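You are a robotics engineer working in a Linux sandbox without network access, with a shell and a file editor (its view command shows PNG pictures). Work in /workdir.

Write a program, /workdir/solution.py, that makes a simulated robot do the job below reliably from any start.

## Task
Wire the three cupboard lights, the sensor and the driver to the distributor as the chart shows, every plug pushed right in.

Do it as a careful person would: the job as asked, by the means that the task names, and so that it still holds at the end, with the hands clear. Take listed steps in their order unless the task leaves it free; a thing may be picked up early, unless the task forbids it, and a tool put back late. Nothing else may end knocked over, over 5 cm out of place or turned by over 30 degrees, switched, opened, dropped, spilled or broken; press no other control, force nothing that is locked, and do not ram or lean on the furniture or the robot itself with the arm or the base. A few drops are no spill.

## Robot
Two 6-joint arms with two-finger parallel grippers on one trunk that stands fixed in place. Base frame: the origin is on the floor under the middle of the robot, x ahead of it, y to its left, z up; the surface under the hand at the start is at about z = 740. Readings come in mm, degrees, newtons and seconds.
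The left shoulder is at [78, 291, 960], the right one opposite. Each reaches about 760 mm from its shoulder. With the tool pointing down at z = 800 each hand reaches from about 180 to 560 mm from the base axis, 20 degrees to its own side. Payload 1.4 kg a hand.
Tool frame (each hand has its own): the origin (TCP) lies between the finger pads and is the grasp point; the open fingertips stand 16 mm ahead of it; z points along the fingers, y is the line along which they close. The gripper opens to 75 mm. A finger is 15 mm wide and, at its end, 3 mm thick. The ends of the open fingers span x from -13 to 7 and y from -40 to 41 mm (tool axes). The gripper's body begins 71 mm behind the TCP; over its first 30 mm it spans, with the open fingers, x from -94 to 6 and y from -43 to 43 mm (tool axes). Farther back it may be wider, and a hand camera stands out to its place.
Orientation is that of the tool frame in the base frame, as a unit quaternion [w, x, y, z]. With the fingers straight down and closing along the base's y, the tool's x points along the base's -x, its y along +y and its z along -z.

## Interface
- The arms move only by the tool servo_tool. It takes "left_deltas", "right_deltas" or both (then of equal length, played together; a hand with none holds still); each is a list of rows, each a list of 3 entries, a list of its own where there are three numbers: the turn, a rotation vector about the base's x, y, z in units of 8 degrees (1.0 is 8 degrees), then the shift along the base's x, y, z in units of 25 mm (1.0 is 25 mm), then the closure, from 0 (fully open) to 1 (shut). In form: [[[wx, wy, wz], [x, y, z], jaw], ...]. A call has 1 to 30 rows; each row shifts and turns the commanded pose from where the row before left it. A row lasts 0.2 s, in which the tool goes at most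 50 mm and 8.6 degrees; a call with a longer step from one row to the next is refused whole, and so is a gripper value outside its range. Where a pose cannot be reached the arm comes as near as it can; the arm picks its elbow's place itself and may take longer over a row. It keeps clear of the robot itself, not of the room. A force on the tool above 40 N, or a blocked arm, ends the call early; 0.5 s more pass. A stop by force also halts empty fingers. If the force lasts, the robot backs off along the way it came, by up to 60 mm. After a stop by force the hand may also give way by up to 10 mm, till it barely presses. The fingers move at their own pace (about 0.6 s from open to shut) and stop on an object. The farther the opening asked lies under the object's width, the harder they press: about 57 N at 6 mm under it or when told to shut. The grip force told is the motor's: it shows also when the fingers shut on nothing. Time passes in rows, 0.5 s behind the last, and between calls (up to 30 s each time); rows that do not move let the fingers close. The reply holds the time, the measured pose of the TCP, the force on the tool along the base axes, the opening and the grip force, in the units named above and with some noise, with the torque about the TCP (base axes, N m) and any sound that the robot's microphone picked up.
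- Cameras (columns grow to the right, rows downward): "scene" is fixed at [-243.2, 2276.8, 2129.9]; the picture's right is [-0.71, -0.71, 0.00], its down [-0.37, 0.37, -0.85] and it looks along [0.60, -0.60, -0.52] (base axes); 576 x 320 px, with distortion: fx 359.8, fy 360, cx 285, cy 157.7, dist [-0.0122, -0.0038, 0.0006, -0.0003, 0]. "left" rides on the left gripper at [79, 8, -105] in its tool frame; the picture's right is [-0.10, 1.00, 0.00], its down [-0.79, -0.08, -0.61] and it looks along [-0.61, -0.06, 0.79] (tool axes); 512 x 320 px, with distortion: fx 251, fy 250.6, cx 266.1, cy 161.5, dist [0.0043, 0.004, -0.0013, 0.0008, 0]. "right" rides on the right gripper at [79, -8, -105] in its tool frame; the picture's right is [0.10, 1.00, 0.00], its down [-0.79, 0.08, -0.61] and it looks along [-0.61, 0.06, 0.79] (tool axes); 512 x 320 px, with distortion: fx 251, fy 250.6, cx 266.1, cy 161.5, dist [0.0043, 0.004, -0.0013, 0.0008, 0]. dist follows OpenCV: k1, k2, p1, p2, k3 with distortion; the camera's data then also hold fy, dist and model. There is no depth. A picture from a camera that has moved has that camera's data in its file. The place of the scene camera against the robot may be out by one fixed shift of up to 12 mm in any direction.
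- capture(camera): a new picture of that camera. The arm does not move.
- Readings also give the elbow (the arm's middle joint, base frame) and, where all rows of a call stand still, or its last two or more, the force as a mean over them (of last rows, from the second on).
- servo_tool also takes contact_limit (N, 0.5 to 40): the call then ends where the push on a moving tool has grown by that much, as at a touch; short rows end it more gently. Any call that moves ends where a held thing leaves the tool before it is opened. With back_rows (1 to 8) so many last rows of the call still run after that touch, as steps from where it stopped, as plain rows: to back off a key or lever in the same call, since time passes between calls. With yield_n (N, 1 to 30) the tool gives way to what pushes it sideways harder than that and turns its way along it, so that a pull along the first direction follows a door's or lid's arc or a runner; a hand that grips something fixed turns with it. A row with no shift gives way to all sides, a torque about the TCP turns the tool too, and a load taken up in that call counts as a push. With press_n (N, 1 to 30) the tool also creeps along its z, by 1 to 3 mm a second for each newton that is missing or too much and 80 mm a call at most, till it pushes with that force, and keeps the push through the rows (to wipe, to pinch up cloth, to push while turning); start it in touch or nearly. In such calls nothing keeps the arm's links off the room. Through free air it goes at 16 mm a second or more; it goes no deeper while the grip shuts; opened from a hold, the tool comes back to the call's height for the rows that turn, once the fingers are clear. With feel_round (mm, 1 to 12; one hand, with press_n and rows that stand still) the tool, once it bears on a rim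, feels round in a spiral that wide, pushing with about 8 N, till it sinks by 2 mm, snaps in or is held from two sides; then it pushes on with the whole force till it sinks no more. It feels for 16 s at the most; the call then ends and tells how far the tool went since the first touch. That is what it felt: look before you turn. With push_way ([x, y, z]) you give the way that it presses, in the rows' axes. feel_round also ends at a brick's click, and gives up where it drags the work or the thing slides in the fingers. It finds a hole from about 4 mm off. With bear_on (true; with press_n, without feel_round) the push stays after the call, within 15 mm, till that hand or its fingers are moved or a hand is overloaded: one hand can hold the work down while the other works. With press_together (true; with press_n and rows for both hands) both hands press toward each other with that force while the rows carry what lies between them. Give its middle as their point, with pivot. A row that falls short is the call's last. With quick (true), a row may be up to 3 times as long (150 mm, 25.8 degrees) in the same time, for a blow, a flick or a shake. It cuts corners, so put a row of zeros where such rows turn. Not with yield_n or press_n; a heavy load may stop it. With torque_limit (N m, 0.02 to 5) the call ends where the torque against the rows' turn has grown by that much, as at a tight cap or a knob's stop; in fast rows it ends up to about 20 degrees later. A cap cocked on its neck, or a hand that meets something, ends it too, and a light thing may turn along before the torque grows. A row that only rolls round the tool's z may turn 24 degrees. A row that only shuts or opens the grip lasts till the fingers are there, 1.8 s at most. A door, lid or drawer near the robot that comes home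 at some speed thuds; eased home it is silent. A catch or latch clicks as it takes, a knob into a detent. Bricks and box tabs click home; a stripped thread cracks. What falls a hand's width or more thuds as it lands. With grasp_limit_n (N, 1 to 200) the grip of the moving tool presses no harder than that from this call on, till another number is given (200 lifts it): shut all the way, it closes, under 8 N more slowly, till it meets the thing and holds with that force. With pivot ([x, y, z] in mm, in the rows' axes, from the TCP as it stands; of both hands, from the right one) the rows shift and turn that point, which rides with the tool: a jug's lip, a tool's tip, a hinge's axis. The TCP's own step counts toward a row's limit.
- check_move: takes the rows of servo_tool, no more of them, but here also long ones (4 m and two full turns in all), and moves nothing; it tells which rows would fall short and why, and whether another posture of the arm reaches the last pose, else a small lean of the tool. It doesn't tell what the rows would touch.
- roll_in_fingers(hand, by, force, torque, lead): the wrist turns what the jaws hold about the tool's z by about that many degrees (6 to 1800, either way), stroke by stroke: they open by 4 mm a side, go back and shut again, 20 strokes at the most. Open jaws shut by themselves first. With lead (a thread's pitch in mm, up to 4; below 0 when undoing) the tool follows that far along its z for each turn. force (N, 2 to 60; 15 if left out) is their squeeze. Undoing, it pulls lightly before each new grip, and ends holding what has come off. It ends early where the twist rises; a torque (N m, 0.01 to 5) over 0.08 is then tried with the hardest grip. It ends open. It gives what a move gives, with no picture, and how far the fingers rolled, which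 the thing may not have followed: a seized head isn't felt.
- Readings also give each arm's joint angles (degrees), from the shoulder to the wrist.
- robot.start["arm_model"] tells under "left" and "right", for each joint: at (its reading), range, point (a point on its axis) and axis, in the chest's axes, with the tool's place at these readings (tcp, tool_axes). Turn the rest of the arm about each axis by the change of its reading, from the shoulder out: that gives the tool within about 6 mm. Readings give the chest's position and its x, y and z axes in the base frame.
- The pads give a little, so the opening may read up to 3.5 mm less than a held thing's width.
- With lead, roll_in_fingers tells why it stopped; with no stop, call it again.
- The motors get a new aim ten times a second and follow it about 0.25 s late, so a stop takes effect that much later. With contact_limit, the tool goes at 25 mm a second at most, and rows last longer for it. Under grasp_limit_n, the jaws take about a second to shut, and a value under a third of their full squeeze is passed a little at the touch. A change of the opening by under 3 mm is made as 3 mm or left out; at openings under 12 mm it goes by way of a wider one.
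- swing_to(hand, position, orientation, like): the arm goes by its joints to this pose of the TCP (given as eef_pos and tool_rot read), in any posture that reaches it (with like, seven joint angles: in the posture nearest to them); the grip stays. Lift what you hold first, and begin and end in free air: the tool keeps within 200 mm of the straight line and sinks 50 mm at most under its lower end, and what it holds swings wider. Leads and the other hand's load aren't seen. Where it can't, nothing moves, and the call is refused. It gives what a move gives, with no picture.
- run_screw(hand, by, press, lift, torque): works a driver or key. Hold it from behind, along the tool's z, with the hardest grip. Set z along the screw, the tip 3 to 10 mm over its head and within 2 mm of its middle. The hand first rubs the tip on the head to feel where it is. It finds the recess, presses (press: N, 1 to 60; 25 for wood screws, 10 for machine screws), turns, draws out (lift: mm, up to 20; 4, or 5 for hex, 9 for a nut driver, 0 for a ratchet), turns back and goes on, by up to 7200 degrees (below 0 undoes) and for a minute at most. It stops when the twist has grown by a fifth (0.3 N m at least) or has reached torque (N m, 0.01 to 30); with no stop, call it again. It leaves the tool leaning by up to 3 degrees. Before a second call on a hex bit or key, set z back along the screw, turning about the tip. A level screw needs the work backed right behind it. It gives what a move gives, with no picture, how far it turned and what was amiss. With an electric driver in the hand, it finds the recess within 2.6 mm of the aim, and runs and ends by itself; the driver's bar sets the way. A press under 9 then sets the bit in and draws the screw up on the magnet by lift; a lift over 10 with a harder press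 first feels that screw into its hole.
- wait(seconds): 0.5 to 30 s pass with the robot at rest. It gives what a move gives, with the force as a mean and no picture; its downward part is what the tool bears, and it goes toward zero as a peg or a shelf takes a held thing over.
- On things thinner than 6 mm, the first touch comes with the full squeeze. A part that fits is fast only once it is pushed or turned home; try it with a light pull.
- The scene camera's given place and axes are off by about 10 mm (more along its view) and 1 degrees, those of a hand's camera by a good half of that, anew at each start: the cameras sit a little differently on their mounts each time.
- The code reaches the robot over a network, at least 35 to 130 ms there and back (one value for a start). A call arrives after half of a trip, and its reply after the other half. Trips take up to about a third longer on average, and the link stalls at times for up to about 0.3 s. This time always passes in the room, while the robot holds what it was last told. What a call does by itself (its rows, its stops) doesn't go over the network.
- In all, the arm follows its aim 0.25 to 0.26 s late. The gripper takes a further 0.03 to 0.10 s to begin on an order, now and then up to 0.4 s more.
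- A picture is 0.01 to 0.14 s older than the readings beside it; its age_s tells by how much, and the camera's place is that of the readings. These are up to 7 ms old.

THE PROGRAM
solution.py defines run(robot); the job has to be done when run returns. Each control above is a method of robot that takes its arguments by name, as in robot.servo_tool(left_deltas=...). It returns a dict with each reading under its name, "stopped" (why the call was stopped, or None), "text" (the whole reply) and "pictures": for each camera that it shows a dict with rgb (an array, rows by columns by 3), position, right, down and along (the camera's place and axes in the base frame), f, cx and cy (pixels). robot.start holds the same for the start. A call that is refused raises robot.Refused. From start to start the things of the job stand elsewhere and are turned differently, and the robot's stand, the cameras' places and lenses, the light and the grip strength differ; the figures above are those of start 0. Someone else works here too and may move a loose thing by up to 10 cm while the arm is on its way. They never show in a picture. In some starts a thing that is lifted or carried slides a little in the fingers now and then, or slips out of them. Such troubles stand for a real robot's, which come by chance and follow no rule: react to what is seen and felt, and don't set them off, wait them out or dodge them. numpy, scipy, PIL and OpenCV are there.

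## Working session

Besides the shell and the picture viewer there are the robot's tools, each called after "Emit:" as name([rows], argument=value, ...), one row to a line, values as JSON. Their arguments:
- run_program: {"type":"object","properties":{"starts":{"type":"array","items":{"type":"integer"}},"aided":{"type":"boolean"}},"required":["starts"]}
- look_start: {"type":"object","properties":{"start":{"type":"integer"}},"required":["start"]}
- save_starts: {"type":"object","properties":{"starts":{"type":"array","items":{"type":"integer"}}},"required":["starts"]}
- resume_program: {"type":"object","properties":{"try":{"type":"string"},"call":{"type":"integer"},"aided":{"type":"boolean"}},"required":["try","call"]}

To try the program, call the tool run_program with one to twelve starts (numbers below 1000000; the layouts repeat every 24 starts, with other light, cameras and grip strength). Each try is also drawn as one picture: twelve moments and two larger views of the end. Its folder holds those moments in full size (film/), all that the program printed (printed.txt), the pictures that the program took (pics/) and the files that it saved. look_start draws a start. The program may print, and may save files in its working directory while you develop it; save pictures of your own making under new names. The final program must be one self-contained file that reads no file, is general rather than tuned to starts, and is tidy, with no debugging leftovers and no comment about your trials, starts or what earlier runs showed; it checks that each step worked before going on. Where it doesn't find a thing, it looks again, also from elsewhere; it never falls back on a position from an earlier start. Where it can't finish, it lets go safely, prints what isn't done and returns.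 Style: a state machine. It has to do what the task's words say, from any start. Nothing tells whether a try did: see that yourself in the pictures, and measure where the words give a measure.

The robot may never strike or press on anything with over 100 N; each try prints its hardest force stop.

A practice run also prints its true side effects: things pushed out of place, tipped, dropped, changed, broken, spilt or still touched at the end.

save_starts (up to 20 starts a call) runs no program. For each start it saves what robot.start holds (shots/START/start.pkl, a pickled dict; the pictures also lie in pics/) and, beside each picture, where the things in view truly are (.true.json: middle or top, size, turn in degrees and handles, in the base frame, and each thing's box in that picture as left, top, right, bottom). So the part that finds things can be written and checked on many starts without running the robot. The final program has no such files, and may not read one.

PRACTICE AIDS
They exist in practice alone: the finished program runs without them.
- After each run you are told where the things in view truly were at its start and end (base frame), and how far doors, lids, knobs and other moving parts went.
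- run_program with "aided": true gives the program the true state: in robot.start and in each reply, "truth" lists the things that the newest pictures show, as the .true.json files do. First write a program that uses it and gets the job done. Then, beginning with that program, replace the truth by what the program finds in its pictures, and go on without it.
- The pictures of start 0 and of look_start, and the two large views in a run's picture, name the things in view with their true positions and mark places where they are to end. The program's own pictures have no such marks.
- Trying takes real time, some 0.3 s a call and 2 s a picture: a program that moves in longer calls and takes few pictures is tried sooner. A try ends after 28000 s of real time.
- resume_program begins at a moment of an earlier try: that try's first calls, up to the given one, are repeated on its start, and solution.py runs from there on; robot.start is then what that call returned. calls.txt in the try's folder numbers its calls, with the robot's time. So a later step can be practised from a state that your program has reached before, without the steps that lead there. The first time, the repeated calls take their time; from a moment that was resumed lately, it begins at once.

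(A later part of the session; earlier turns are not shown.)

View /workdir/view/a.png

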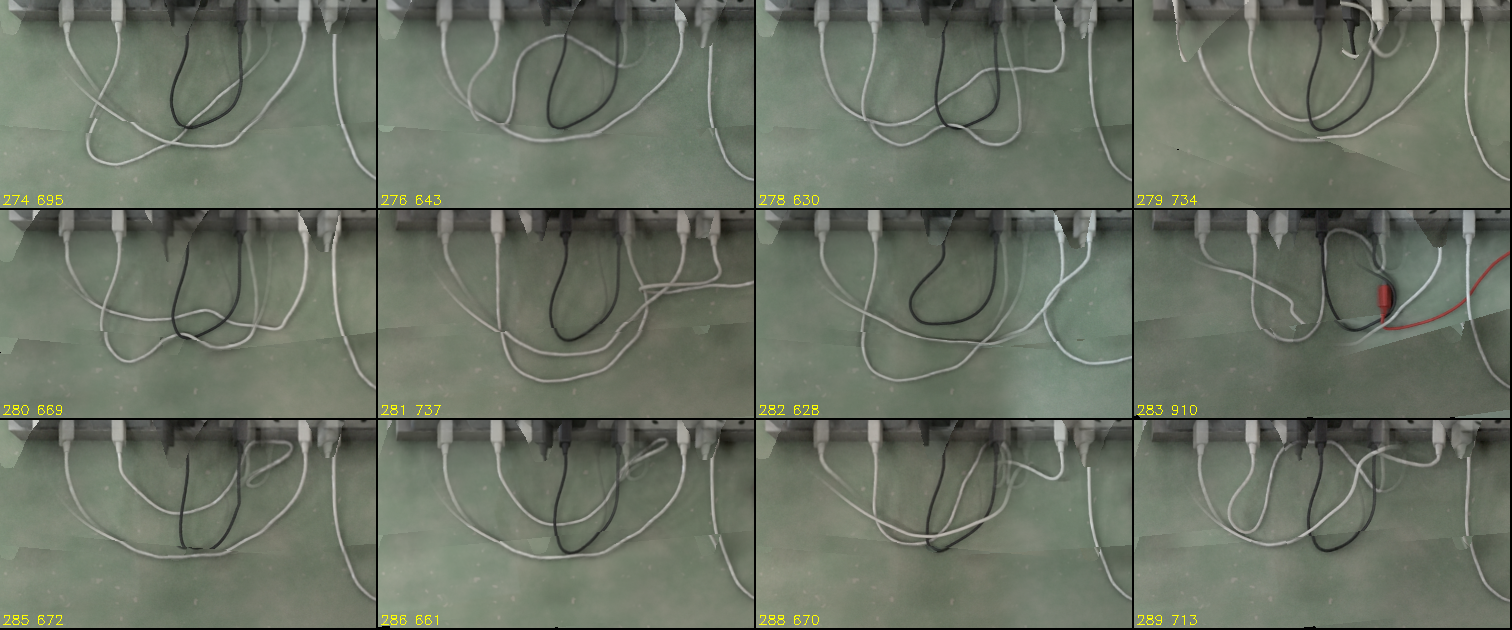

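```bash
cd /workdir; ls; wc -l solution.py; cmp solution.py old/final058.py && echo same; ls tries 2>/dev/null | tail -20
```

```text
dev
old
pics
runs
shots
solution.py
src
start0
view
2391 solution.py
same
```

```bash
cd /workdir; cat src/z_job.py
```

```text
# ----------------------------------------------------------------------------------------------------------------
# The job
# ----------------------------------------------------------------------------------------------------------------

# Hand poses for the first look round, as (x, y on the arm's own side, z, heading to that side, tilt).
OVERVIEW = ((300, 330, 960, 0, -5), (330, 150, 980, 0, 10), (370, 220, 950, 0, 28), (380, 20, 950, -20, 22),
            (290, 60, 920, -30, 0))
# Near views of the sockets and of the table, as (ahead, to the arm's own side, height, swing, tilt, distance).
SURVEY_SIGHTS = (*[(-65, side, SOCKET_HEIGHT, 0, 30, 183) for side in (260, 130, 0, -100)],
                 (-120, -50, TABLE, -85, 20, 235), (-100, 80, TABLE, -50, 20, 235), (-95, 285, TABLE, 45, 20, 235),
                 (-120, 380, TABLE, 80, 20, 235), (-190, 300, TABLE, 0, 0, 235), (-150, 80, TABLE, 0, 0, 235))
# Views of the chart, as (left, swing, tilt, distance).
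CHART_SIGHTS = ((220, 0, 52, 450), (205, 10, 58, 400), (240, -10, 55, 420), (220, 20, 50, 470))
SOCKETS = (*LAMPS, SENSOR, *TERMINALS.values())
LIFT, CARRY = 24.0, 52.0
FLEX = 0.35  # mm that the hand seems to advance for each newton that it pushes with
# How to try the pin, as (left, up) from the socket and a pitch; one that misses slides down the face.
PROBES = ((0.0, 1.2, 0.0), (0.0, 3.8, 0.0), (0.0, 1.5, 0.0), (2.2, 2.5, 0.0), (-2.2, 2.5, 0.0), (0.0, 1.5, 6.0),
          (0.0, 1.5, -6.0), (0.0, -2.0, 0.0), (0.0, 2.5, 0.0), (0.0, 6.0, 3.0))
# Each push as (N, pitch, yaw): the hand rocks by these angles, and holds less hard, so that a canted pin straightens.
PUSHES = ((4, 0, 0), (7, 0, 0), (10, 3, 0), (13, 4, 0), (16, 5, 0), (16, 4, 2), (19, 4, -2), (22, 5, 0), (25, 3, 0))
STEADY_PUSH, PUSHING_GRIP, FULL_GRIP = 10.0, 27.0, 200.0  # N; harder pushes come as pulses
PULLS = (0.0, 5.0, 9.0, 13.0)
SEATED = 4.5  # a plug that is seen farther out of its socket than this is pushed again
ASKEW = 18.0  # a plug that is pitched by more than this in the fingers is laid down and taken anew
STIRRED = 150  # so many pixels move with the fingers if a cable hangs on one of them
SURE_PAIRING = 25.0
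DETOUR = 5.0  # a direct plan that costs more than this is weighed against laying the plug down first
MOST_SETBACKS, MOST_RESEATS, MOST_SHEDS, MOST_STATES = 30, 4, 8, 700
UNUSABLE = (ValueError, IndexError, cv2.error)  # what comes of fitting something to a picture that does not show it


class State(enum.Enum):
    SURVEY = "find the board and calibrate the arms"
    CHART = "read the chart"
    SCAN = "find the loose plugs"
    CHOOSE = "choose the next plug"
    INSPECT = "look closely at the plug"
    DRAW = "draw the plug away from the board"
    TUG = "bring the plug out by its cable"
    PICK = "pick up the plug"
    LAY = "lay the plug down"
    GAUGE = "see how the plug sits in the fingers"
    INSERT = "plug it in"
    VERIFY = "check the sockets"
    RESEAT = "push a plug home again"
    RECOVER = "let go and get clear"
    FINISH = "withdraw"
    DONE = "done"


class Job:
    """The state machine: each state's method does its step, checks it and returns the next state."""

    def __init__(self, robot):
        self.rig = Rig(robot)
        self.arms = self.rig.arms
        self.views = [View(robot.start["pictures"][arm.hand], arm) for arm in self.arms]
        self.board = self.wiring = self.table = None
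        self.step = self.end = self.plan = self.grip = self.held = None
        self.is_due, self.opening = False, OPEN_GAP
        self.setbacks = self.doubts = 0

    def run(self, state=State.SURVEY):
        for count in itertools.count():
            note("==", state.name)  #DBG
            try:
                state = getattr(self, state.name.lower())()
            except (Trouble, *UNUSABLE) as trouble:
                print(f"Could not {state.value}: {trouble}.")
                note("TROUBLE", state.name, trouble if isinstance(trouble, Trouble) else _tb.format_exc())  #DBG
                self.setbacks += 1
                state = (State.DONE if state is State.FINISH else State.FINISH if self.setbacks > MOST_SETBACKS + 2
                         else State.RECOVER)
            if state is State.DONE:
                return self.report()
            if state in (State.CHOOSE, State.VERIFY) and count > MOST_STATES:
                state = State.FINISH

    def report(self):
        if not self.wiring:
            print("Not done: nothing is wired.")
            return
        undone = ", ".join(end.colour for end in self.wiring.ends if end.socket is None or not end.snapped)
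        if undone:
            print(f"Not done: these plugs are not right in: {undone}.")
        elif self.wiring.options()[0][0] > SURE_PAIRING:
            print("Not done: all nine plugs are in, but the lights' leads seem to run to the wrong terminals.")
        else:
            print("Done: all nine plugs are in.")

    # Looking

    def behold(self, ahead, left, height, swing, tilt, distance, arms=None):
        """A view of a place in the board's frame, by the arm on that side if it can, or None."""
        point = self.board.place(ahead, left, height)
        arms = arms or sorted(self.arms, key=lambda arm: -arm.side * point[1])
        return self.rig.behold(arms, point, self.board.heading + swing, tilt, distance)

    def vary(self, spread):
        """An offset that differs after each setback, so that a second look comes from elsewhere."""
        return spread * math.sin(2.4 * (self.setbacks + self.doubts))

    def look_round(self, arm):
        """Views of the table with open fingers, from which the camera's mount is found."""
        arm.set_gap(FULL_GAP)
        views = []
        for x, y, z, heading, tilt in OVERVIEW:
            self.rig.reach(arm, vec(x + self.vary(20.0), arm.side * (y + self.vary(40.0)), z),
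                           tool_axes(arm.side * heading + self.vary(12.0), tilt))
            views.append(self.rig.look(arm))
        groups = [views] + [list(group) for group in itertools.combinations(views, 2)]
        if arm.eye is arm.told_eye and not any(find_mount(arm, group) for group in groups):
            raise Trouble(f"the {arm.hand} fingertips do not stand out in the pictures")
        return views

    def survey(self):
        views = self.views[:2] + [view for arm in self.arms for view in self.look_round(arm)]
        survey = Survey(self.arms)
        for view in views:
            view.update()
            survey.add(view)
        survey.fit()
        self.board, likeness = Board.find(views)
        note("board", self.board.origin, self.board.heading, likeness)  #DBG
        if likeness < 0.4:
            raise Trouble("the board is not in sight")
        for arm in self.arms[::-1]:
            arm.set_gap(0.0)
            for ahead, left, height, swing, tilt, distance in SURVEY_SIGHTS:
                view = self.behold(ahead, 30.0 + arm.side * left, height, arm.side * swing, tilt, distance, [arm])
                if view:
                    views.append(view)
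                    survey.add(view)
        agreeing = survey.fit()
        sighted = self.board.refine(views, SOCKETS)
        note("survey", agreeing, sighted, *[arm.model for arm in self.arms])  #DBG
        if min(agreeing) < 150 or sighted < 8:
            raise Trouble("too few marks and sockets are seen")
        self.views = views
        return State.CHART

    def chart(self):
        readings = []
        for arm in self.arms:
            arm.set_gap(FULL_GAP)
        for left, swing, tilt, distance in CHART_SIGHTS:
            view = self.behold(195.0, left + self.vary(40.0), TABLE + 110.0, swing + self.vary(8.0), tilt, distance)
            reading = view and read_chart(view, self.board, self.views)
            note("chart", reading)  #DBG
            if reading and reading in readings:
                self.wiring, self.views = Wiring(self.board, reading), []
                return State.SCAN
            readings.append(reading)
        raise Trouble("no two readings agree")

    def scan(self):
        spots = [(-65, 370), (-180, 370), (-180, 160), (-65, 160), (-65, -50), (-180, -50), (-180, -260), (-65, -260)]
        for arm in self.arms:
            arm.set_gap(0.0)
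        views = [self.behold(ahead + self.vary(15.0), left + self.vary(35.0), TABLE, self.vary(15.0), 0.0, 235.0)
                 for ahead, left in (spots[::-1] if self.arms[0] in self.rig.parked else spots)]
        self.table = Scan([view for view in views if view], self.board)
        self.wiring.update(self.table, lambda end: self.way_out(end) == math.inf)
        return State.CHOOSE

    # Deciding

    def choose(self):
        if not self.wiring.loose():
            return State.VERIFY
        steps, margin = self.wiring.steps()
        note("margin", round(min(margin, 999)))  #DBG
        if (margin < SURE_PAIRING or not all(step.end.in_sight for step in steps)) and self.doubts < 2:
            self.doubts += 1
            return State.SCAN
        movable = [step for step in steps if step.end.in_sight and step.end.handled < 2 and step.end.balks < 2]
        self.step = next((step for step in movable if self.wiring.is_in_the_way(step, steps[0])), steps[0])
        self.end, self.is_due = self.step.end, self.step is steps[0]
        if not self.end.plug:
            self.end.plug = Plug(self.end.colour, self.board.place(-25.0, self.step.socket, TABLE), self.board.axes)
        self.make_plan()
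        return State.TUG if self.plan.grip.hold.action == "TUG" else State.INSPECT

    def planner(self, plug):
        end, board = self.end, self.board
        loose = [other.plug for other in self.wiring.loose() if other is not end and other.in_sight]
        seated = [seat(board, other.colour, other.socket) for other in self.wiring.seated() if other is not end]
        return Planner(self.arms, board, self.step, plug, loose, seated)

    def other_end(self):
        """The plug at the other end of the chosen lead, if it is known, and whether it is fixed there."""
        other = self.step.other
        if other is None:
            return seat(self.board, RED, DRIVER, out=-2 * HALF_LENGTH - TAIL), True
        if other.socket is not None:
            return seat(self.board, other.colour, other.socket), True
        return other.plug if other.in_sight else None, False

    def places(self, planner, stow):
        """Where the chosen plug could be laid down, given where the other end of its lead is."""
        (other, taut), arches = self.other_end(), set(itertools.chain(*self.wiring.circuits)) - {self.step.socket}
        anchor = (self.board.place(-45.0, self.step.other_socket, TABLE) if taut
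                  else other.place(-HALF_LENGTH - TAIL) if other else None)
        return planner.places(self.table, anchor, taut, arches, stow)

    def make_plan(self, sure=True):
        end, planner = self.end, self.planner(self.end.plug)
        self.plan = cheapest([planner.direct()] if self.is_due and sure and not planner.needs_bow else [])
        if self.plan.cost > DETOUR:
            grips = list(planner.grips())
            detour = planner.detour(grips, self.places(planner, stow=end.colour != WHITE and not self.is_due))
            self.plan = detour if detour.cost + 1.0 < self.plan.cost else self.plan
            hardship = cheapest(grips).cost if self.plan else math.inf
            if hardship > END_TO_END.cost:
                pull = cheapest([*planner.drawings(), *planner.tugs(self.table, *self.other_end())])
                self.plan = pull if pull.cost < hardship else self.plan
        if not self.plan:
            end.balks += 1
            raise Trouble(f"no hand can take the {end.colour} plug")
        p, g = self.plan, self.plan.grip  #DBG
        note("plan", end.colour, self.board.local(end.plug.centre)[:2].round(), round(end.plug.heading), "to", self.step.socket, g.arm.hand, "cost", round(p.cost, 1), "z", g.tool[:, 2], "rev" * int(g.tool[1, 1] < 0), g.hold.action, "along", round(g.hold.along), "roll", p.lean[1], "goal", p.goal and (self.board.local(p.goal.centre)[:2].round().tolist(), round(p.goal.heading)))  #DBG

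    def look_closely(self):
        """Renews the chosen plug's pose from a near view by the arm that is to handle it, if need be from the sides."""
        end, grip, sightings = self.end, self.plan.grip, []
        for arm in self.arms:
            arm.set_gap(OPEN_GAP)
        heading = heading_of(grip.pose(end.plug)[1][:, 1]) - 90.0
        others = [other.plug.centre for other in self.wiring.loose(end.colour) if other is not end and other.in_sight]
        for swing, tilt, handicap in ((0.0, 3.0, 0.0), (55.0, 15.0, 2.5), (-55.0, 15.0, 2.5)):
            views = (self.rig.behold(arms, end.plug.centre, heading + swing, tilt, far)
                     for arms, far in (([grip.arm], 205.0), (self.arms, 205.0), ([grip.arm], 240.0)))
            view = next(filter(None, views), None)
            near = [plug for plug in (Scan([view], self.board).plugs(end.colour, end.plug.centre, 45.0) if view else [])
                    if plug.fit > 0.8 * LEAST_FIT[end.colour]
                    and norm(plug.centre - end.plug.centre) < min([30.0, *(norm(plug.centre - at) for at in others)])]
            note("inspect", [((p.centre - end.plug.centre) @ end.plug.axes, round(wrap(p.heading - end.plug.heading), 1), round(float(p.fit), 2), round(float(p.surety), 2)) for p in near])  #DBG
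            sightings += [(0.5 * norm(plug.centre - end.plug.centre) - 10.0 * plug.fit + handicap, plug)
                          for plug in near]
            if any(plug.fit > 1.5 * LEAST_FIT[end.colour] for plug in near):
                break
        if not sightings:
            end.mistrust(grip)
            raise Trouble(f"the {end.colour} plug is not where it was")
        end.see(min(sightings, key=lambda sighting: sighting[0])[1])

    def inspect(self):
        self.look_closely()
        self.make_plan(sure=self.end.plug.surety > 0.6 or self.end.handled > 2)
        return State[self.plan.grip.hold.action]

    # Handling

    def close_on(self, *gaps, bearing=0.0):
        """Sets the open fingers down as planned and closes them to these gaps, bearing on the table by so many N."""
        rig, grip, plug = self.rig, self.plan.grip, self.end.plug
        arm, (tcp, tool) = grip.arm, grip.pose(plug)
        self.end.mistrust(grip)
        self.opening = max(grip.hold.gap, OPEN_GAP)
        arm.set_gap(grip.hold.gap)
        rig.reach(arm, tcp + 19.0 * UP, tool)
        rig.move(arm, (tcp + 13.0 * UP, tool), speed=5.0)
        rig.settle(arm, tcp + 13.0 * UP, tool, (1.8, 1.0, 2.5), plug.axes)
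        rig.move(arm, (tcp, tool), speed=3.5)
        note("down", (arm.true_pose()[0] - tcp) @ plug.axes, arm.force)  #DBG
        if arm.true_pose()[0][2] < tcp[2] + 6.0 or arm.force[2] < 3.0:
            rig.settle(arm, tcp, tool, (3.0, 2.0, 0.9), plug.axes, nudges=3)
        if arm.true_pose()[0][2] > tcp[2] + 3.5:
            raise Trouble("something lies under the fingers")
        if bearing:
            rig.ramp(arm, rig.loaded(arm, tool, FINGERTIP, -bearing * UP))
            note("bear", (arm.true_pose()[0] - tcp) @ plug.axes, arm.force)  #DBG
        for gap in gaps:
            rig.grip(arm, gap)
        note("shut", (arm.true_pose()[0] - tcp) @ plug.axes, np.degrees(rotvec_of(arm.true_pose()[1] @ tool.T)), arm.gap, arm.force)  #DBG

    def take_hold(self):
        grip = self.plan.grip
        if not grip.is_holding():
            raise Trouble("the fingers did not close on the plug alone")
        self.grip = self.held = grip.closed(*grip.arm.true_pose(), self.end.plug)

    def draw(self):
        end, arm = self.end, self.plan.grip.arm
        self.close_on(2 * HALF_LENGTH - 4.0)
        at, rot = arm.true_pose()
        self.rig.tow(arm, (at + self.plan.goal.centre - end.plug.centre + 3.0 * UP, rot), speed=5.0)
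        note("drawn", arm.gap, arm.force)  #DBG
        if arm.gap < 2 * HALF_LENGTH - 2.5:
            raise Trouble("the fingers did not keep it")
        end.plug.centre = self.plan.goal.centre
        self.let_go(arm)
        return State.CHOOSE

    def tug(self):
        """Pulls at the cable; the next scan shows whether the plug has come along."""
        end, arm = self.end, self.plan.grip.arm
        self.close_on(8.0, 0.0, bearing=6.0)  # in two stages, so that slanted fingers have time to sink to the table
        if arm.gap > 9.0:
            raise Trouble("the fingers did not close on the cable alone")
        (at, rot), pull = arm.true_pose(), self.plan.goal.centre - end.plug.centre
        self.rig.tow(arm, (at + 0.1 * pull + 6.0 * UP, rot), (at + pull + 10.0 * UP, rot), speed=8.0)
        end.plug.centre = end.plug.centre + 0.7 * pull
        self.let_go(arm)
        return State.SCAN

    def pick(self):
        self.close_on(0.0)
        self.take_hold()
        self.lift()
        self.end.failures.clear()
        self.end.handled += 1
        return State.LAY if self.plan.goal else State.GAUGE

    def lift(self):
        """Raises the held plug, drawing it back from under whatever may lie on its nose and away from the board."""
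        arm, plug = self.grip.arm, self.grip.below(self.end.plug)
        at, rot = arm.true_pose()
        shift = -18.0 * level(plug.heading)
        shift -= max(0.0, self.board.local(plug.centre + shift)[0] + 35.0) * self.board.axes[:, 0]
        shift *= arm.strain(at + shift + LIFT * UP, rot) < math.inf
        self.rig.tow(arm, (at + 0.2 * shift + 7.0 * UP, rot), (at + shift + LIFT * UP, rot), speed=9.0)
        self.grip.check()

    def put_down(self, grip, goal):
        arm = grip.arm
        tcp, tool = grip.pose(goal)
        at, rot = arm.true_pose()
        over = tcp + LIFT * UP - 25.0 * level(goal.heading)
        rise = min(norm(over - at) / 4.0, CARRY - LIFT) * UP
        self.rig.tow(arm, (at + rise, rot), (over + rise, tool), (over, tool), speed=15.0)
        grip.check()
        self.rig.move(arm, (tcp + 6.0 * UP, tool), (tcp - 0.5 * UP, tool), speed=6.0)
        self.end.plug = grip.below(self.end.plug)
        self.let_go(arm)

    def let_go(self, arm):
        """Opens the fingers and raises them so high that a cable which hangs on one of them slides off."""
        self.grip = None
        self.rig.grip(arm, max(arm.gap, self.opening))
        at, rot = arm.true_pose()
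        height = next((z for z in (CRUISE + 70.0, CRUISE + 35.0) if arm.strain(vec(at[:2], z), rot) < math.inf), CRUISE)
        if at[2] < height - 10.0:
            self.rig.move(arm, (vec(at[:2], height), rot), speed=14.0)
        if self.wiring:
            self.shed(arm)

    def shed(self, arm):
        """Shuts the raised fingers. If a cable moves with them, they open and shut over the table until it is off."""
        for _ in range(MOST_SHEDS):
            before = self.rig.look(arm)
            self.rig.grip(arm, 0.0)
            after = self.rig.look(arm)
            note("stirred", stirred(before, after))  #DBG
            if stirred(before, after) < STIRRED:
                return
            left = np.clip(self.board.local(before.tcp)[1], TABLE_RIGHT + 200.0, TABLE_LEFT - 200.0)
            self.behold(-110.0, left, TABLE, 0.0, 0.0, 230.0, [arm])
            self.rig.grip(arm, FULL_GAP)
        print(f"A cable may still hang on the {arm.hand} hand.")

    def lay(self):
        self.put_down(self.grip, self.plan.goal)
        return State.CHOOSE if self.is_due else State.SCAN

    # Plugging in

    def gauge(self):
        rig, end, grip = self.rig, self.end, self.grip
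        toward = math.copysign(1.0, self.step.other_socket - self.step.socket)
        upright = 8.0 - math.degrees(math.atan2(grip.tool[0, 2], -grip.tool[2, 2]))
        poses = [grip.pose(seat(self.board, end.colour, self.step.socket + toward * left, SOCKET_HEIGHT + up, 95.0,
                                (upright + pitch, self.plan.lean[1])))
                 for pitch in (0.0, 12.0) for left, up in ((35, 20), (10, 10), (-15, 20), (-40, 10))]
        poses = [pose for pose in poses if grip.arm.strain(*pose) < math.inf][:2]
        if not poses:
            raise Trouble("the hand cannot show it to its camera")
        at, rot = grip.arm.true_pose()
        views = []
        for way in ([(at + (CARRY - LIFT) * UP, rot), poses[0]], poses[-1:]):
            rig.tow(grip.arm, *way, speed=15.0)
            grip.check()
            views.append(rig.look(grip.arm))
        pitch, shift = sit_in_hand(views, self.board, grip, end.colour)
        if abs(pitch) > ASKEW and end.handled < 5:
            raise Trouble("it hangs askew in the fingers")
        self.held = grip.tipped(pitch, shift)
        return State.INSERT

    def line_up(self, out, left=0.0, up=0.0):
        """The hand's pose with the held plug so far out of its socket, and so far off the socket's axis."""
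        plug = seat(self.board, self.end.colour, self.step.socket + left, SOCKET_HEIGHT + up, out, self.plan.lean)
        return self.held.pose(plug)

    def insert(self):
        rig, end, arm, pin = self.rig, self.end, self.held.arm, PIN[self.end.colour]
        *probe, pitch = PROBES[end.misses % len(PROBES)]
        planner = self.planner(end.plug)
        self.plan = next(filter(None, (planner.way_in(self.held, pitch + skew) for skew in (0, -4, 4, -8, 8))), None)
        if not self.plan:
            raise Trouble("it sits askew in the fingers")
        offset = self.sight_socket() + probe
        rig.move(arm, self.line_up(pin + 18.0, offset[0], 12.0), self.line_up(pin + 10.0, *offset), speed=10.0)
        rig.move(arm, self.line_up(pin + 5.0, *offset), speed=3.0)
        rig.settle(arm, *self.line_up(pin + 5.0, *offset), (1.8, 0.5, 0.5), self.board.axes,
                   self.held.point(HALF_LENGTH + pin), nudges=8)
        self.held.check()
        note("probe", probe, self.plan.lean)  #DBG
        return self.drive_home(offset)

    def drive_home(self, offset):
        """Pushes the plug in and lets go of it if it snaps home or sticks; else draws it back for another try."""
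        end = self.end
        if self.push(offset):
            end.snapped, end.reseats = True, 0
        if end.snapped or not self.draw_back():
            end.socket, end.step, self.doubts = self.step.socket, self.step, 0
            self.let_go(self.held.arm)
            return State.SCAN if end.snapped and self.wiring.loose() else State.VERIFY
        end.socket, end.misses = None, end.misses + 1
        if end.misses % 2 == 0:
            raise Trouble("the plug does not go home")
        return State.GAUGE

    def way_left(self, offset, force=0.0):
        """How far the held plug seems to be from home, as (out, left, up), while the hand pushes with this force."""
        (at, rot), (tcp, tool) = self.held.arm.true_pose(), self.line_up(0.0, *offset)
        tip = self.held.point(HALF_LENGTH + PIN[self.end.colour])
        return (at + rot @ tip - tcp - tool @ tip) @ self.board.axes * [-1, 1, 1] + [FLEX * force, 0, 0]

    def sight_socket(self):
        """Looks past the fingers at the socket and its open neighbours. Returns how far (left, up) they are off."""
        arm, socket, filled = self.held.arm, self.step.socket, [end.socket for end in self.wiring.ends]
        near, sightings = [left for left in SOCKETS if left not in filled and abs(left - socket) < 100.0], []
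        for aside in (-38.0 * arm.side, 52.0 * arm.side):
            way = self.line_up(60.0, aside, 24.0), self.line_up(32.0, aside, 20.0)
            if socket not in dict(sightings) and arm.strain(*way[1]) < math.inf:
                self.rig.tow(arm, *way, speed=12.0)
                sightings += self.board.sightings(self.rig.look(arm), near, 6.0)
                note("offsets", [(left, (seen - [left, SOCKET_HEIGHT]).round(1)) for left, seen in sightings])  #DBG
        weights = [1.0 / (1.0 + abs(left - socket) / 30.0) for left, _ in sightings]
        return sum((weight * (seen - [left, SOCKET_HEIGHT]) for weight, (left, seen) in zip(weights, sightings)),
                   np.zeros(2)) / (0.15 + sum(weights))

    def push(self, offset):
        """Feeds the pin into the socket and pushes ever harder until the plug snaps home. Tells whether it did."""
        rig, arm = self.rig, self.held.arm
        tcp, tool = self.line_up(0.0, *offset)
        tip, ahead = self.held.point(HALF_LENGTH + PIN[self.end.colour]), self.board.axes[:, 0]
        rig.heard, steady, stopped = "", 1.5, None
        rig.squeeze(arm, PUSHING_GRIP)
        rig.move(arm, (tcp, tool), speed=2.0)
        for force, pitch, yaw in PUSHES:
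            out, *aside = self.way_left(offset, 0.0 if stopped else steady)
            note("  push", steady, self.way_left(offset, 0.0 if stopped else steady), arm.force, rig.heard)  #DBG
            astray = out < -5.0 or norm(aside) > max(steady, 6.5) or (out > 14.0 and force > STEADY_PUSH)
            if "snap" in rig.heard or astray or "force" in str(stopped):
                break
            note("  shove", force)  #DBG
            steady, rock = min(force, STEADY_PUSH), turn(self.board.axes @ np.radians([0.0, pitch, yaw]))
            peak, one_way, other_way = [rig.loaded(arm, spin @ tool, tip, force * ahead)
                                        for spin in (np.eye(3), rock, rock.T)]
            pulse = [peak, one_way, peak, other_way, peak] if pitch else []
            stopped = rig.ramp(arm, *pulse, *[rig.loaded(arm, tool, tip, steady * ahead)] * 2)
        rig.ramp(arm, rig.loaded(arm, tool, tip, 0.0 * ahead), pace=4.0)
        rig.squeeze(arm, FULL_GRIP)
        note("  eased", self.way_left(offset), arm.force, arm.gap, rig.heard)  #DBG
        return "snap" in rig.heard

    def draw_back(self):
        """Pulls the held plug back from its socket, harder if it sticks. Tells whether it came."""
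        rig, arm, back = self.rig, self.held.arm, -self.board.axes[:, 0]
        (at, rot), tool, tip = arm.true_pose(), self.line_up(0.0)[1], self.held.point(HALF_LENGTH)
        start = at + rot @ tip
        rig.move(arm, (at + 20.0 * back, rot), speed=4.0)
        for force in PULLS:
            if force:
                rig.ramp(arm, *[rig.loaded(arm, tool, tip, force * back)] * 2)
            at, rot = arm.true_pose()
            note("  pull", force, (at + rot @ tip - start) @ self.board.axes, arm.force)  #DBG
            if (at + rot @ tip - start) @ back > 8.0 + FLEX * force:
                return True
        rig.ramp(arm, rig.loaded(arm, tool, tip, 0.0 * back), pace=4.0)
        return False

    def way_out(self, end):
        """How far a plug is seen to stand out of its socket; if it seems to, the middle one of three looks counts."""
        outs = []
        for swing, tilt in ((0.0, 0.0), (25.0, -8.0), (-25.0, 4.0)):
            view = self.behold(-27.0, end.socket, SOCKET_HEIGHT, swing + self.vary(8.0), tilt, 180.0)
            outs += [sit_in_socket(view, self.board, end.colour, end.socket)] if view else []
            if outs and outs[0] <= SEATED:
                break
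        return np.median(outs) if outs else 0.0

    def verify(self):
        for arm in self.arms:
            arm.set_gap(0.0)
        for end in sorted(self.wiring.seated(), key=lambda end: (end.snapped, -end.socket)):
            if end.reseats < (int(not self.wiring.loose()) if end.snapped else MOST_RESEATS):
                out = self.way_out(end)
                if out > SEATED or not end.snapped:
                    end.plug = seat(self.board, end.colour, end.socket, out=min(out, 8.0))
                    self.end, self.step = end, end.step
                    return State.RESEAT
        return State.SCAN if self.wiring.loose() else State.FINISH

    def reseat(self):
        end = self.end
        end.reseats += 1
        self.plan = cheapest(self.planner(end.plug).entries[BODY_HOLDS[0]])
        if not self.plan:
            raise Trouble("no hand can reach it")
        end.plug.axes = frame(self.board.heading, *self.plan.lean)
        self.close_on(0.0)
        if self.plan.grip.arm.gap < 9.0:
            self.wiring.unseat(end)
        self.take_hold()
        return self.drive_home(np.zeros(2))

    # Ending

    def recover(self):
        grip, self.grip = self.grip, None
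        if grip and grip.is_holding():
            self.lay_aside(grip)
        for arm in self.arms:
            if arm not in self.rig.parked:
                self.let_go(arm)
        if self.setbacks > MOST_SETBACKS:
            return State.FINISH
        return State.SCAN if self.wiring else State.SURVEY

    def lay_aside(self, grip):
        """Draws the held plug back from the board and lays it on a clear spot, unless it lies on the table already."""
        at, rot = grip.arm.true_pose()
        if (at + rot @ grip.point(0.0))[2] > TABLE + 12.0:
            back = min(LAID + 5.0 - self.board.local(grip.below(self.end.plug).centre)[0], 0.0)
            self.rig.follow(grip.arm, self.rig.path(grip.arm, [(at + back * self.board.axes[:, 0], rot)], 5.0))
            grip.check()
            planner = self.planner(grip.below(self.end.plug))
            plan = planner.detour([Plan(0.0, grip)], self.places(planner, stow=False))
            self.put_down(grip, plan.goal or planner.plug)

    def finish(self):
        for arm in self.arms:
            self.rig.park(arm)
        return State.DONE


def run(robot):
    Job(robot).run()
```

```bash
cd /workdir; ls runs | tail -20; ls runs/058_283* | head; sed -n 625,700p runs/058_283*/calls.txt | cut -c1-170
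```

```text
054_start273
054_start284
054_start287
054_start301
054_start491
055_start266
056_start266
057_start266
058_start274
058_start276
058_start278
058_start279
058_start280
058_start281
058_start282
058_start283
058_start285
058_start286
058_start288
058_start289ls: cannot access 'runs/058_283*': No such file or directory
sed: can't read runs/058_283*/calls.txt: No such file or directory
```

```bash
cd /workdir; ls runs/058_start283 | head; sed -n 620,700p runs/058_start283/calls.txt | cut -c1-170; grep -n "stirred\|TROUBLE\|Could not\|==" runs/058_start283/printed.txt | tail -70 | cut -c1-160
```

```text
calls.pkl
calls.txt
film
film.png
log.txt
pics
printed.txt
snaps.pkl
solution.py
views.pkl
620 1053.9 s servo_tool
621 1054.9 s servo_tool
622 1055.9 s servo_tool
623 1056.8 s servo_tool
624 1058.2 s servo_tool
625 1059.2 s servo_tool
626 1060.2 s servo_tool
627 1061.1 s servo_tool
628 1062.1 s servo_tool
629 1065.1 s servo_tool
630 1066.2 s servo_tool
631 1067.2 s servo_tool
632 1069.2 s servo_tool
633 1071.0 s servo_tool
634 1075.8 s servo_tool
635 1079.9 s servo_tool
636 1079.9 s capture
637 1081.6 s servo_tool
638 1081.7 s capture
639 1083.0 s servo_tool
640 1087.6 s servo_tool
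641 1092.5 s servo_tool
642 1095.5 s servo_tool
643 1096.8 s servo_tool
644 1099.8 s servo_tool
645 1099.9 s capture
646 1101.2 s servo_tool
647 1101.3 s capture
648 1103.3 s servo_tool
649 1103.4 s capture
650 1105.0 s servo_tool
651 1105.0 s capture
652 1106.6 s servo_tool
653 1106.7 s capture
654 1107.9 s servo_tool
655 1107.9 s capture
656 1109.5 s servo_tool
657 1109.6 s capture
658 1111.3 s servo_tool
659 1111.4 s capture
660 1112.7 s servo_tool
661 1114.0 s servo_tool
662 1116.0 s servo_tool
663 1116.1 s capture
664 1117.4 s servo_tool
665 1117.5 s capture
666 1118.9 s servo_tool
667 1119.0 s capture
668 1120.5 s servo_tool
669 1120.6 s capture
670 1122.2 s servo_tool
671 1122.2 s capture
672 1123.5 s servo_tool
673 1123.5 s capture
674 1125.1 s servo_tool
675 1125.1 s capture
676 1126.7 s servo_tool
677 1126.8 s capture
678 1128.0 s servo_tool
679 1128.0 s capture
680 1129.6 s servo_tool
681 1129.7 s capture
682 1131.3 s servo_tool
683 1131.3 s capture
684 1133.3 s servo_tool
685 1133.4 s capture
686 1135.0 s servo_tool
687 1135.0 s capture
688 1136.6 s servo_tool
689 1136.7 s capture
690 1139.5 s servo_tool
691 1139.6 s capture
692 1141.2 s servo_tool
693 1141.2 s capture
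694 1143.4 s servo_tool
695 1143.5 s capture
696 1145.0 s servo_tool
697 1145.3 s capture
698 1148.2 s servo_tool
699 1151.6 s servo_tool
700 1151.7 s capture
1:Could not see how the plug sits in the fingers: it hangs askew in the fingers.
2:Could not let go and get clear: the left arm was stopped: stopped in row 3 (left hand): the force on the tool passed its limit at 40 N (the readings are from 
4:Could not plug it in: the plug does not go home.
```

```bash
cd /workdir; cat runs/058_start283/printed.txt | cut -c1-400; cat dev/sq.sh; dev/sq.sh 058_start283 590 720 | cut -c1-220
```

```text
Could not see how the plug sits in the fingers: it hangs askew in the fingers.
Could not let go and get clear: the left arm was stopped: stopped in row 3 (left hand): the force on the tool passed its limit at 40 N (the readings are from after the stop); the commanded pose is now the measured one.
A white plug has come out of its socket.
Could not plug it in: the plug does not go home.
Done: all nine plugs are in.
#!/bin/bash
# sq.sh RUN from to [pattern]: plans and states in short
awk -v a=$2 -v b=$3 '{n=substr($1,2)+0} n>=a && n<=b' runs/$1/log.txt | grep "plan\|==\|halt\|TROUBLE\|eased\|OUT${4:+\|$4}" | sed 's/ z \[[^]]*\]//; s/ along / a/; s/ roll / r/; s/ goal None//; s/ cost / c/; s/  */ /g' | cut -c1-150 | tr '\n' ';' | sed 's/;\[[0-9]* [0-9]*s\] ==/ >/g' | tr ';' '\n'
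[599 1010s] == CHOOSE
[599 1010s] plan black [-76. 172.] 33 to 139.0 left c0.2 PICK a-3 r0 > INSPECT
[602 1024s] plan black [-74. 170.] 34 to 139.0 left c0.2 PICK a-3 r0 > PICK > GAUGE > INSERT
[631 1067s] eased [ 14.19 0.65 -11.78] [1.2 5.3 0.3] 12.0  > GAUGE
[634 1076s] halt 2 8 [ 1.6 1.9 -0.2]
[638 1082s] TROUBLE GAUGE it hangs askew in the fingers > RECOVER
[640 1088s] halt 2 9 [-0.5 3.1 -0.8]
[660 1113s] TROUBLE RECOVER the left arm was stopped: stopped in row 3 (left hand): the force on the tool passed its limit at 40 N (the readings are f > RECOVER > SCAN
[713 1168s] OUT 297.0 > CHOOSE
[713 1168s] plan white [-131. 145.] -4 to 297.0 left c0.3 PICK a-3 r0 > INSPECT
[715 1176s] plan white [-124. 145.] -5 to 297.0 left c0.3 PICK a-3 r0 > PICK
```

```bash
cd /workdir; awk '{n=substr($1,2)+0} n>=625 && n<=715' runs/058_start283/log.txt | cut -c1-200 | head -70; G=0.7 python3 dev/pic.py 058_start283 0.62 4 636 638 645 647 649 657 663 665 671 679 685 691 695 697 700 
```

```text
[625 1059s]    settle 6 [ 0.7  4.8  1.7 -0.2 -0.  -0. ]
[626 1060s]    settle 7 [ 0.4  4.8  0.7 -0.3  0.1 -0. ]
[627 1061s]    settle 8 [ 0.1  4.7 -1.4 -0.6  0.3 -0.1]
[627 1061s] probe [0.0, 1.2] (0.0, 0)
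[629 1065s]   push 1.5 [14.94 -2.59 -6.36] [-5.7  5.9  0.8] 
[631 1067s]   eased [ 14.19   0.65 -11.78] [1.2 5.3 0.3] 12.0 
[632 1069s]   pull 0.0 [-4.44 -1.01  5.71] [3.7 5.3 0.2]
[633 1071s]   pull 5.0 [-36.14   0.85  -1.77] [-1.3  5.8  1.1]
[633 1071s] == GAUGE
[634 1076s]   stopped: stopped in row 8 (left hand): the force on the tool changed by as much as was asked; the commanded pose now li
[634 1076s]    halt 2 8 [ 1.6  1.9 -0.2]
[638 1082s] in hand 22.0 -0.7 -0.5 1.22 12.0 | -9.87991648931628 0.0 13.545026548150451 -0.8985453405324298 0.0 0.4388807024778597 0.0 1.0 0.0 -0.4388807024778597 0.0 -0.8985453405324298
[638 1082s] TROUBLE GAUGE it hangs askew in the fingers
[638 1082s] == RECOVER
[640 1088s]   stopped: stopped in row 7 (left hand): the force on the tool changed by as much as was asked; the commanded pose now li
[640 1088s]    halt 2 9 [-0.5  3.1 -0.8]
[647 1101s] stirred 3584
[653 1107s] stirred 7502
[659 1111s] stirred 7687
[660 1113s]   stopped: stopped in row 3 (left hand): the force on the tool passed its limit at 40 N (the readings are from after the 
[660 1113s] TROUBLE RECOVER the left arm was stopped: stopped in row 3 (left hand): the force on the tool passed its limit at 40 N (the readings are from after the stop); the commanded pose is now the
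[660 1113s] == RECOVER
[665 1117s] stirred 2448
[671 1122s] stirred 6800
[677 1127s] stirred 7129
[683 1131s] stirred 5697
[689 1137s] stirred 0
[689 1137s] == SCAN
[709 1164s] in socket white 297.0 18.0 0.41
[711 1166s] in socket white 297.0 9.0 0.44
[713 1168s] in socket white 297.0 2.0 0.37
[713 1168s] OUT 297.0
[713 1168s] scan white 1 [([-131.0, 145.0], -4, 1.4, 0.5)]
[713 1168s] scan black 1 [([-91.0, 158.0], 19, 1.5, 0.7), ([-9.0, 38.0], -150, 0.6, 0.6)]
[713 1168s] scan red 1 [([-88.0, 57.0], -12, 1.7, 0.8)]
[713 1168s] traced [([0, -223], [0, -48], 11), ([0, -48], [-131, 145], 59), ([0, -16], [-131, 145], 16), ([0, 48], [0, 213], 43)] best [[[0, 48], [0, 213]], [[0, -223], [0, -48]], [[-131, 145], [0, -1
[713 1168s] == CHOOSE
[713 1168s] margin 999
[713 1168s] plan white [-131.  145.] -4 to 297.0 left cost 0.3 z [ 0.44  0.   -0.9 ]  PICK along -3 roll 0 goal None
[713 1168s] == INSPECT
[715 1176s] inspect [(array([6.3 , 0.16, 0.  ]), -1.5, 1.54, 0.69)]
[715 1176s] plan white [-124.  145.] -5 to 297.0 left cost 0.3 z [ 0.44  0.   -0.9 ]  PICK along -3 roll 0 goal None
[715 1176s] == PICK
```

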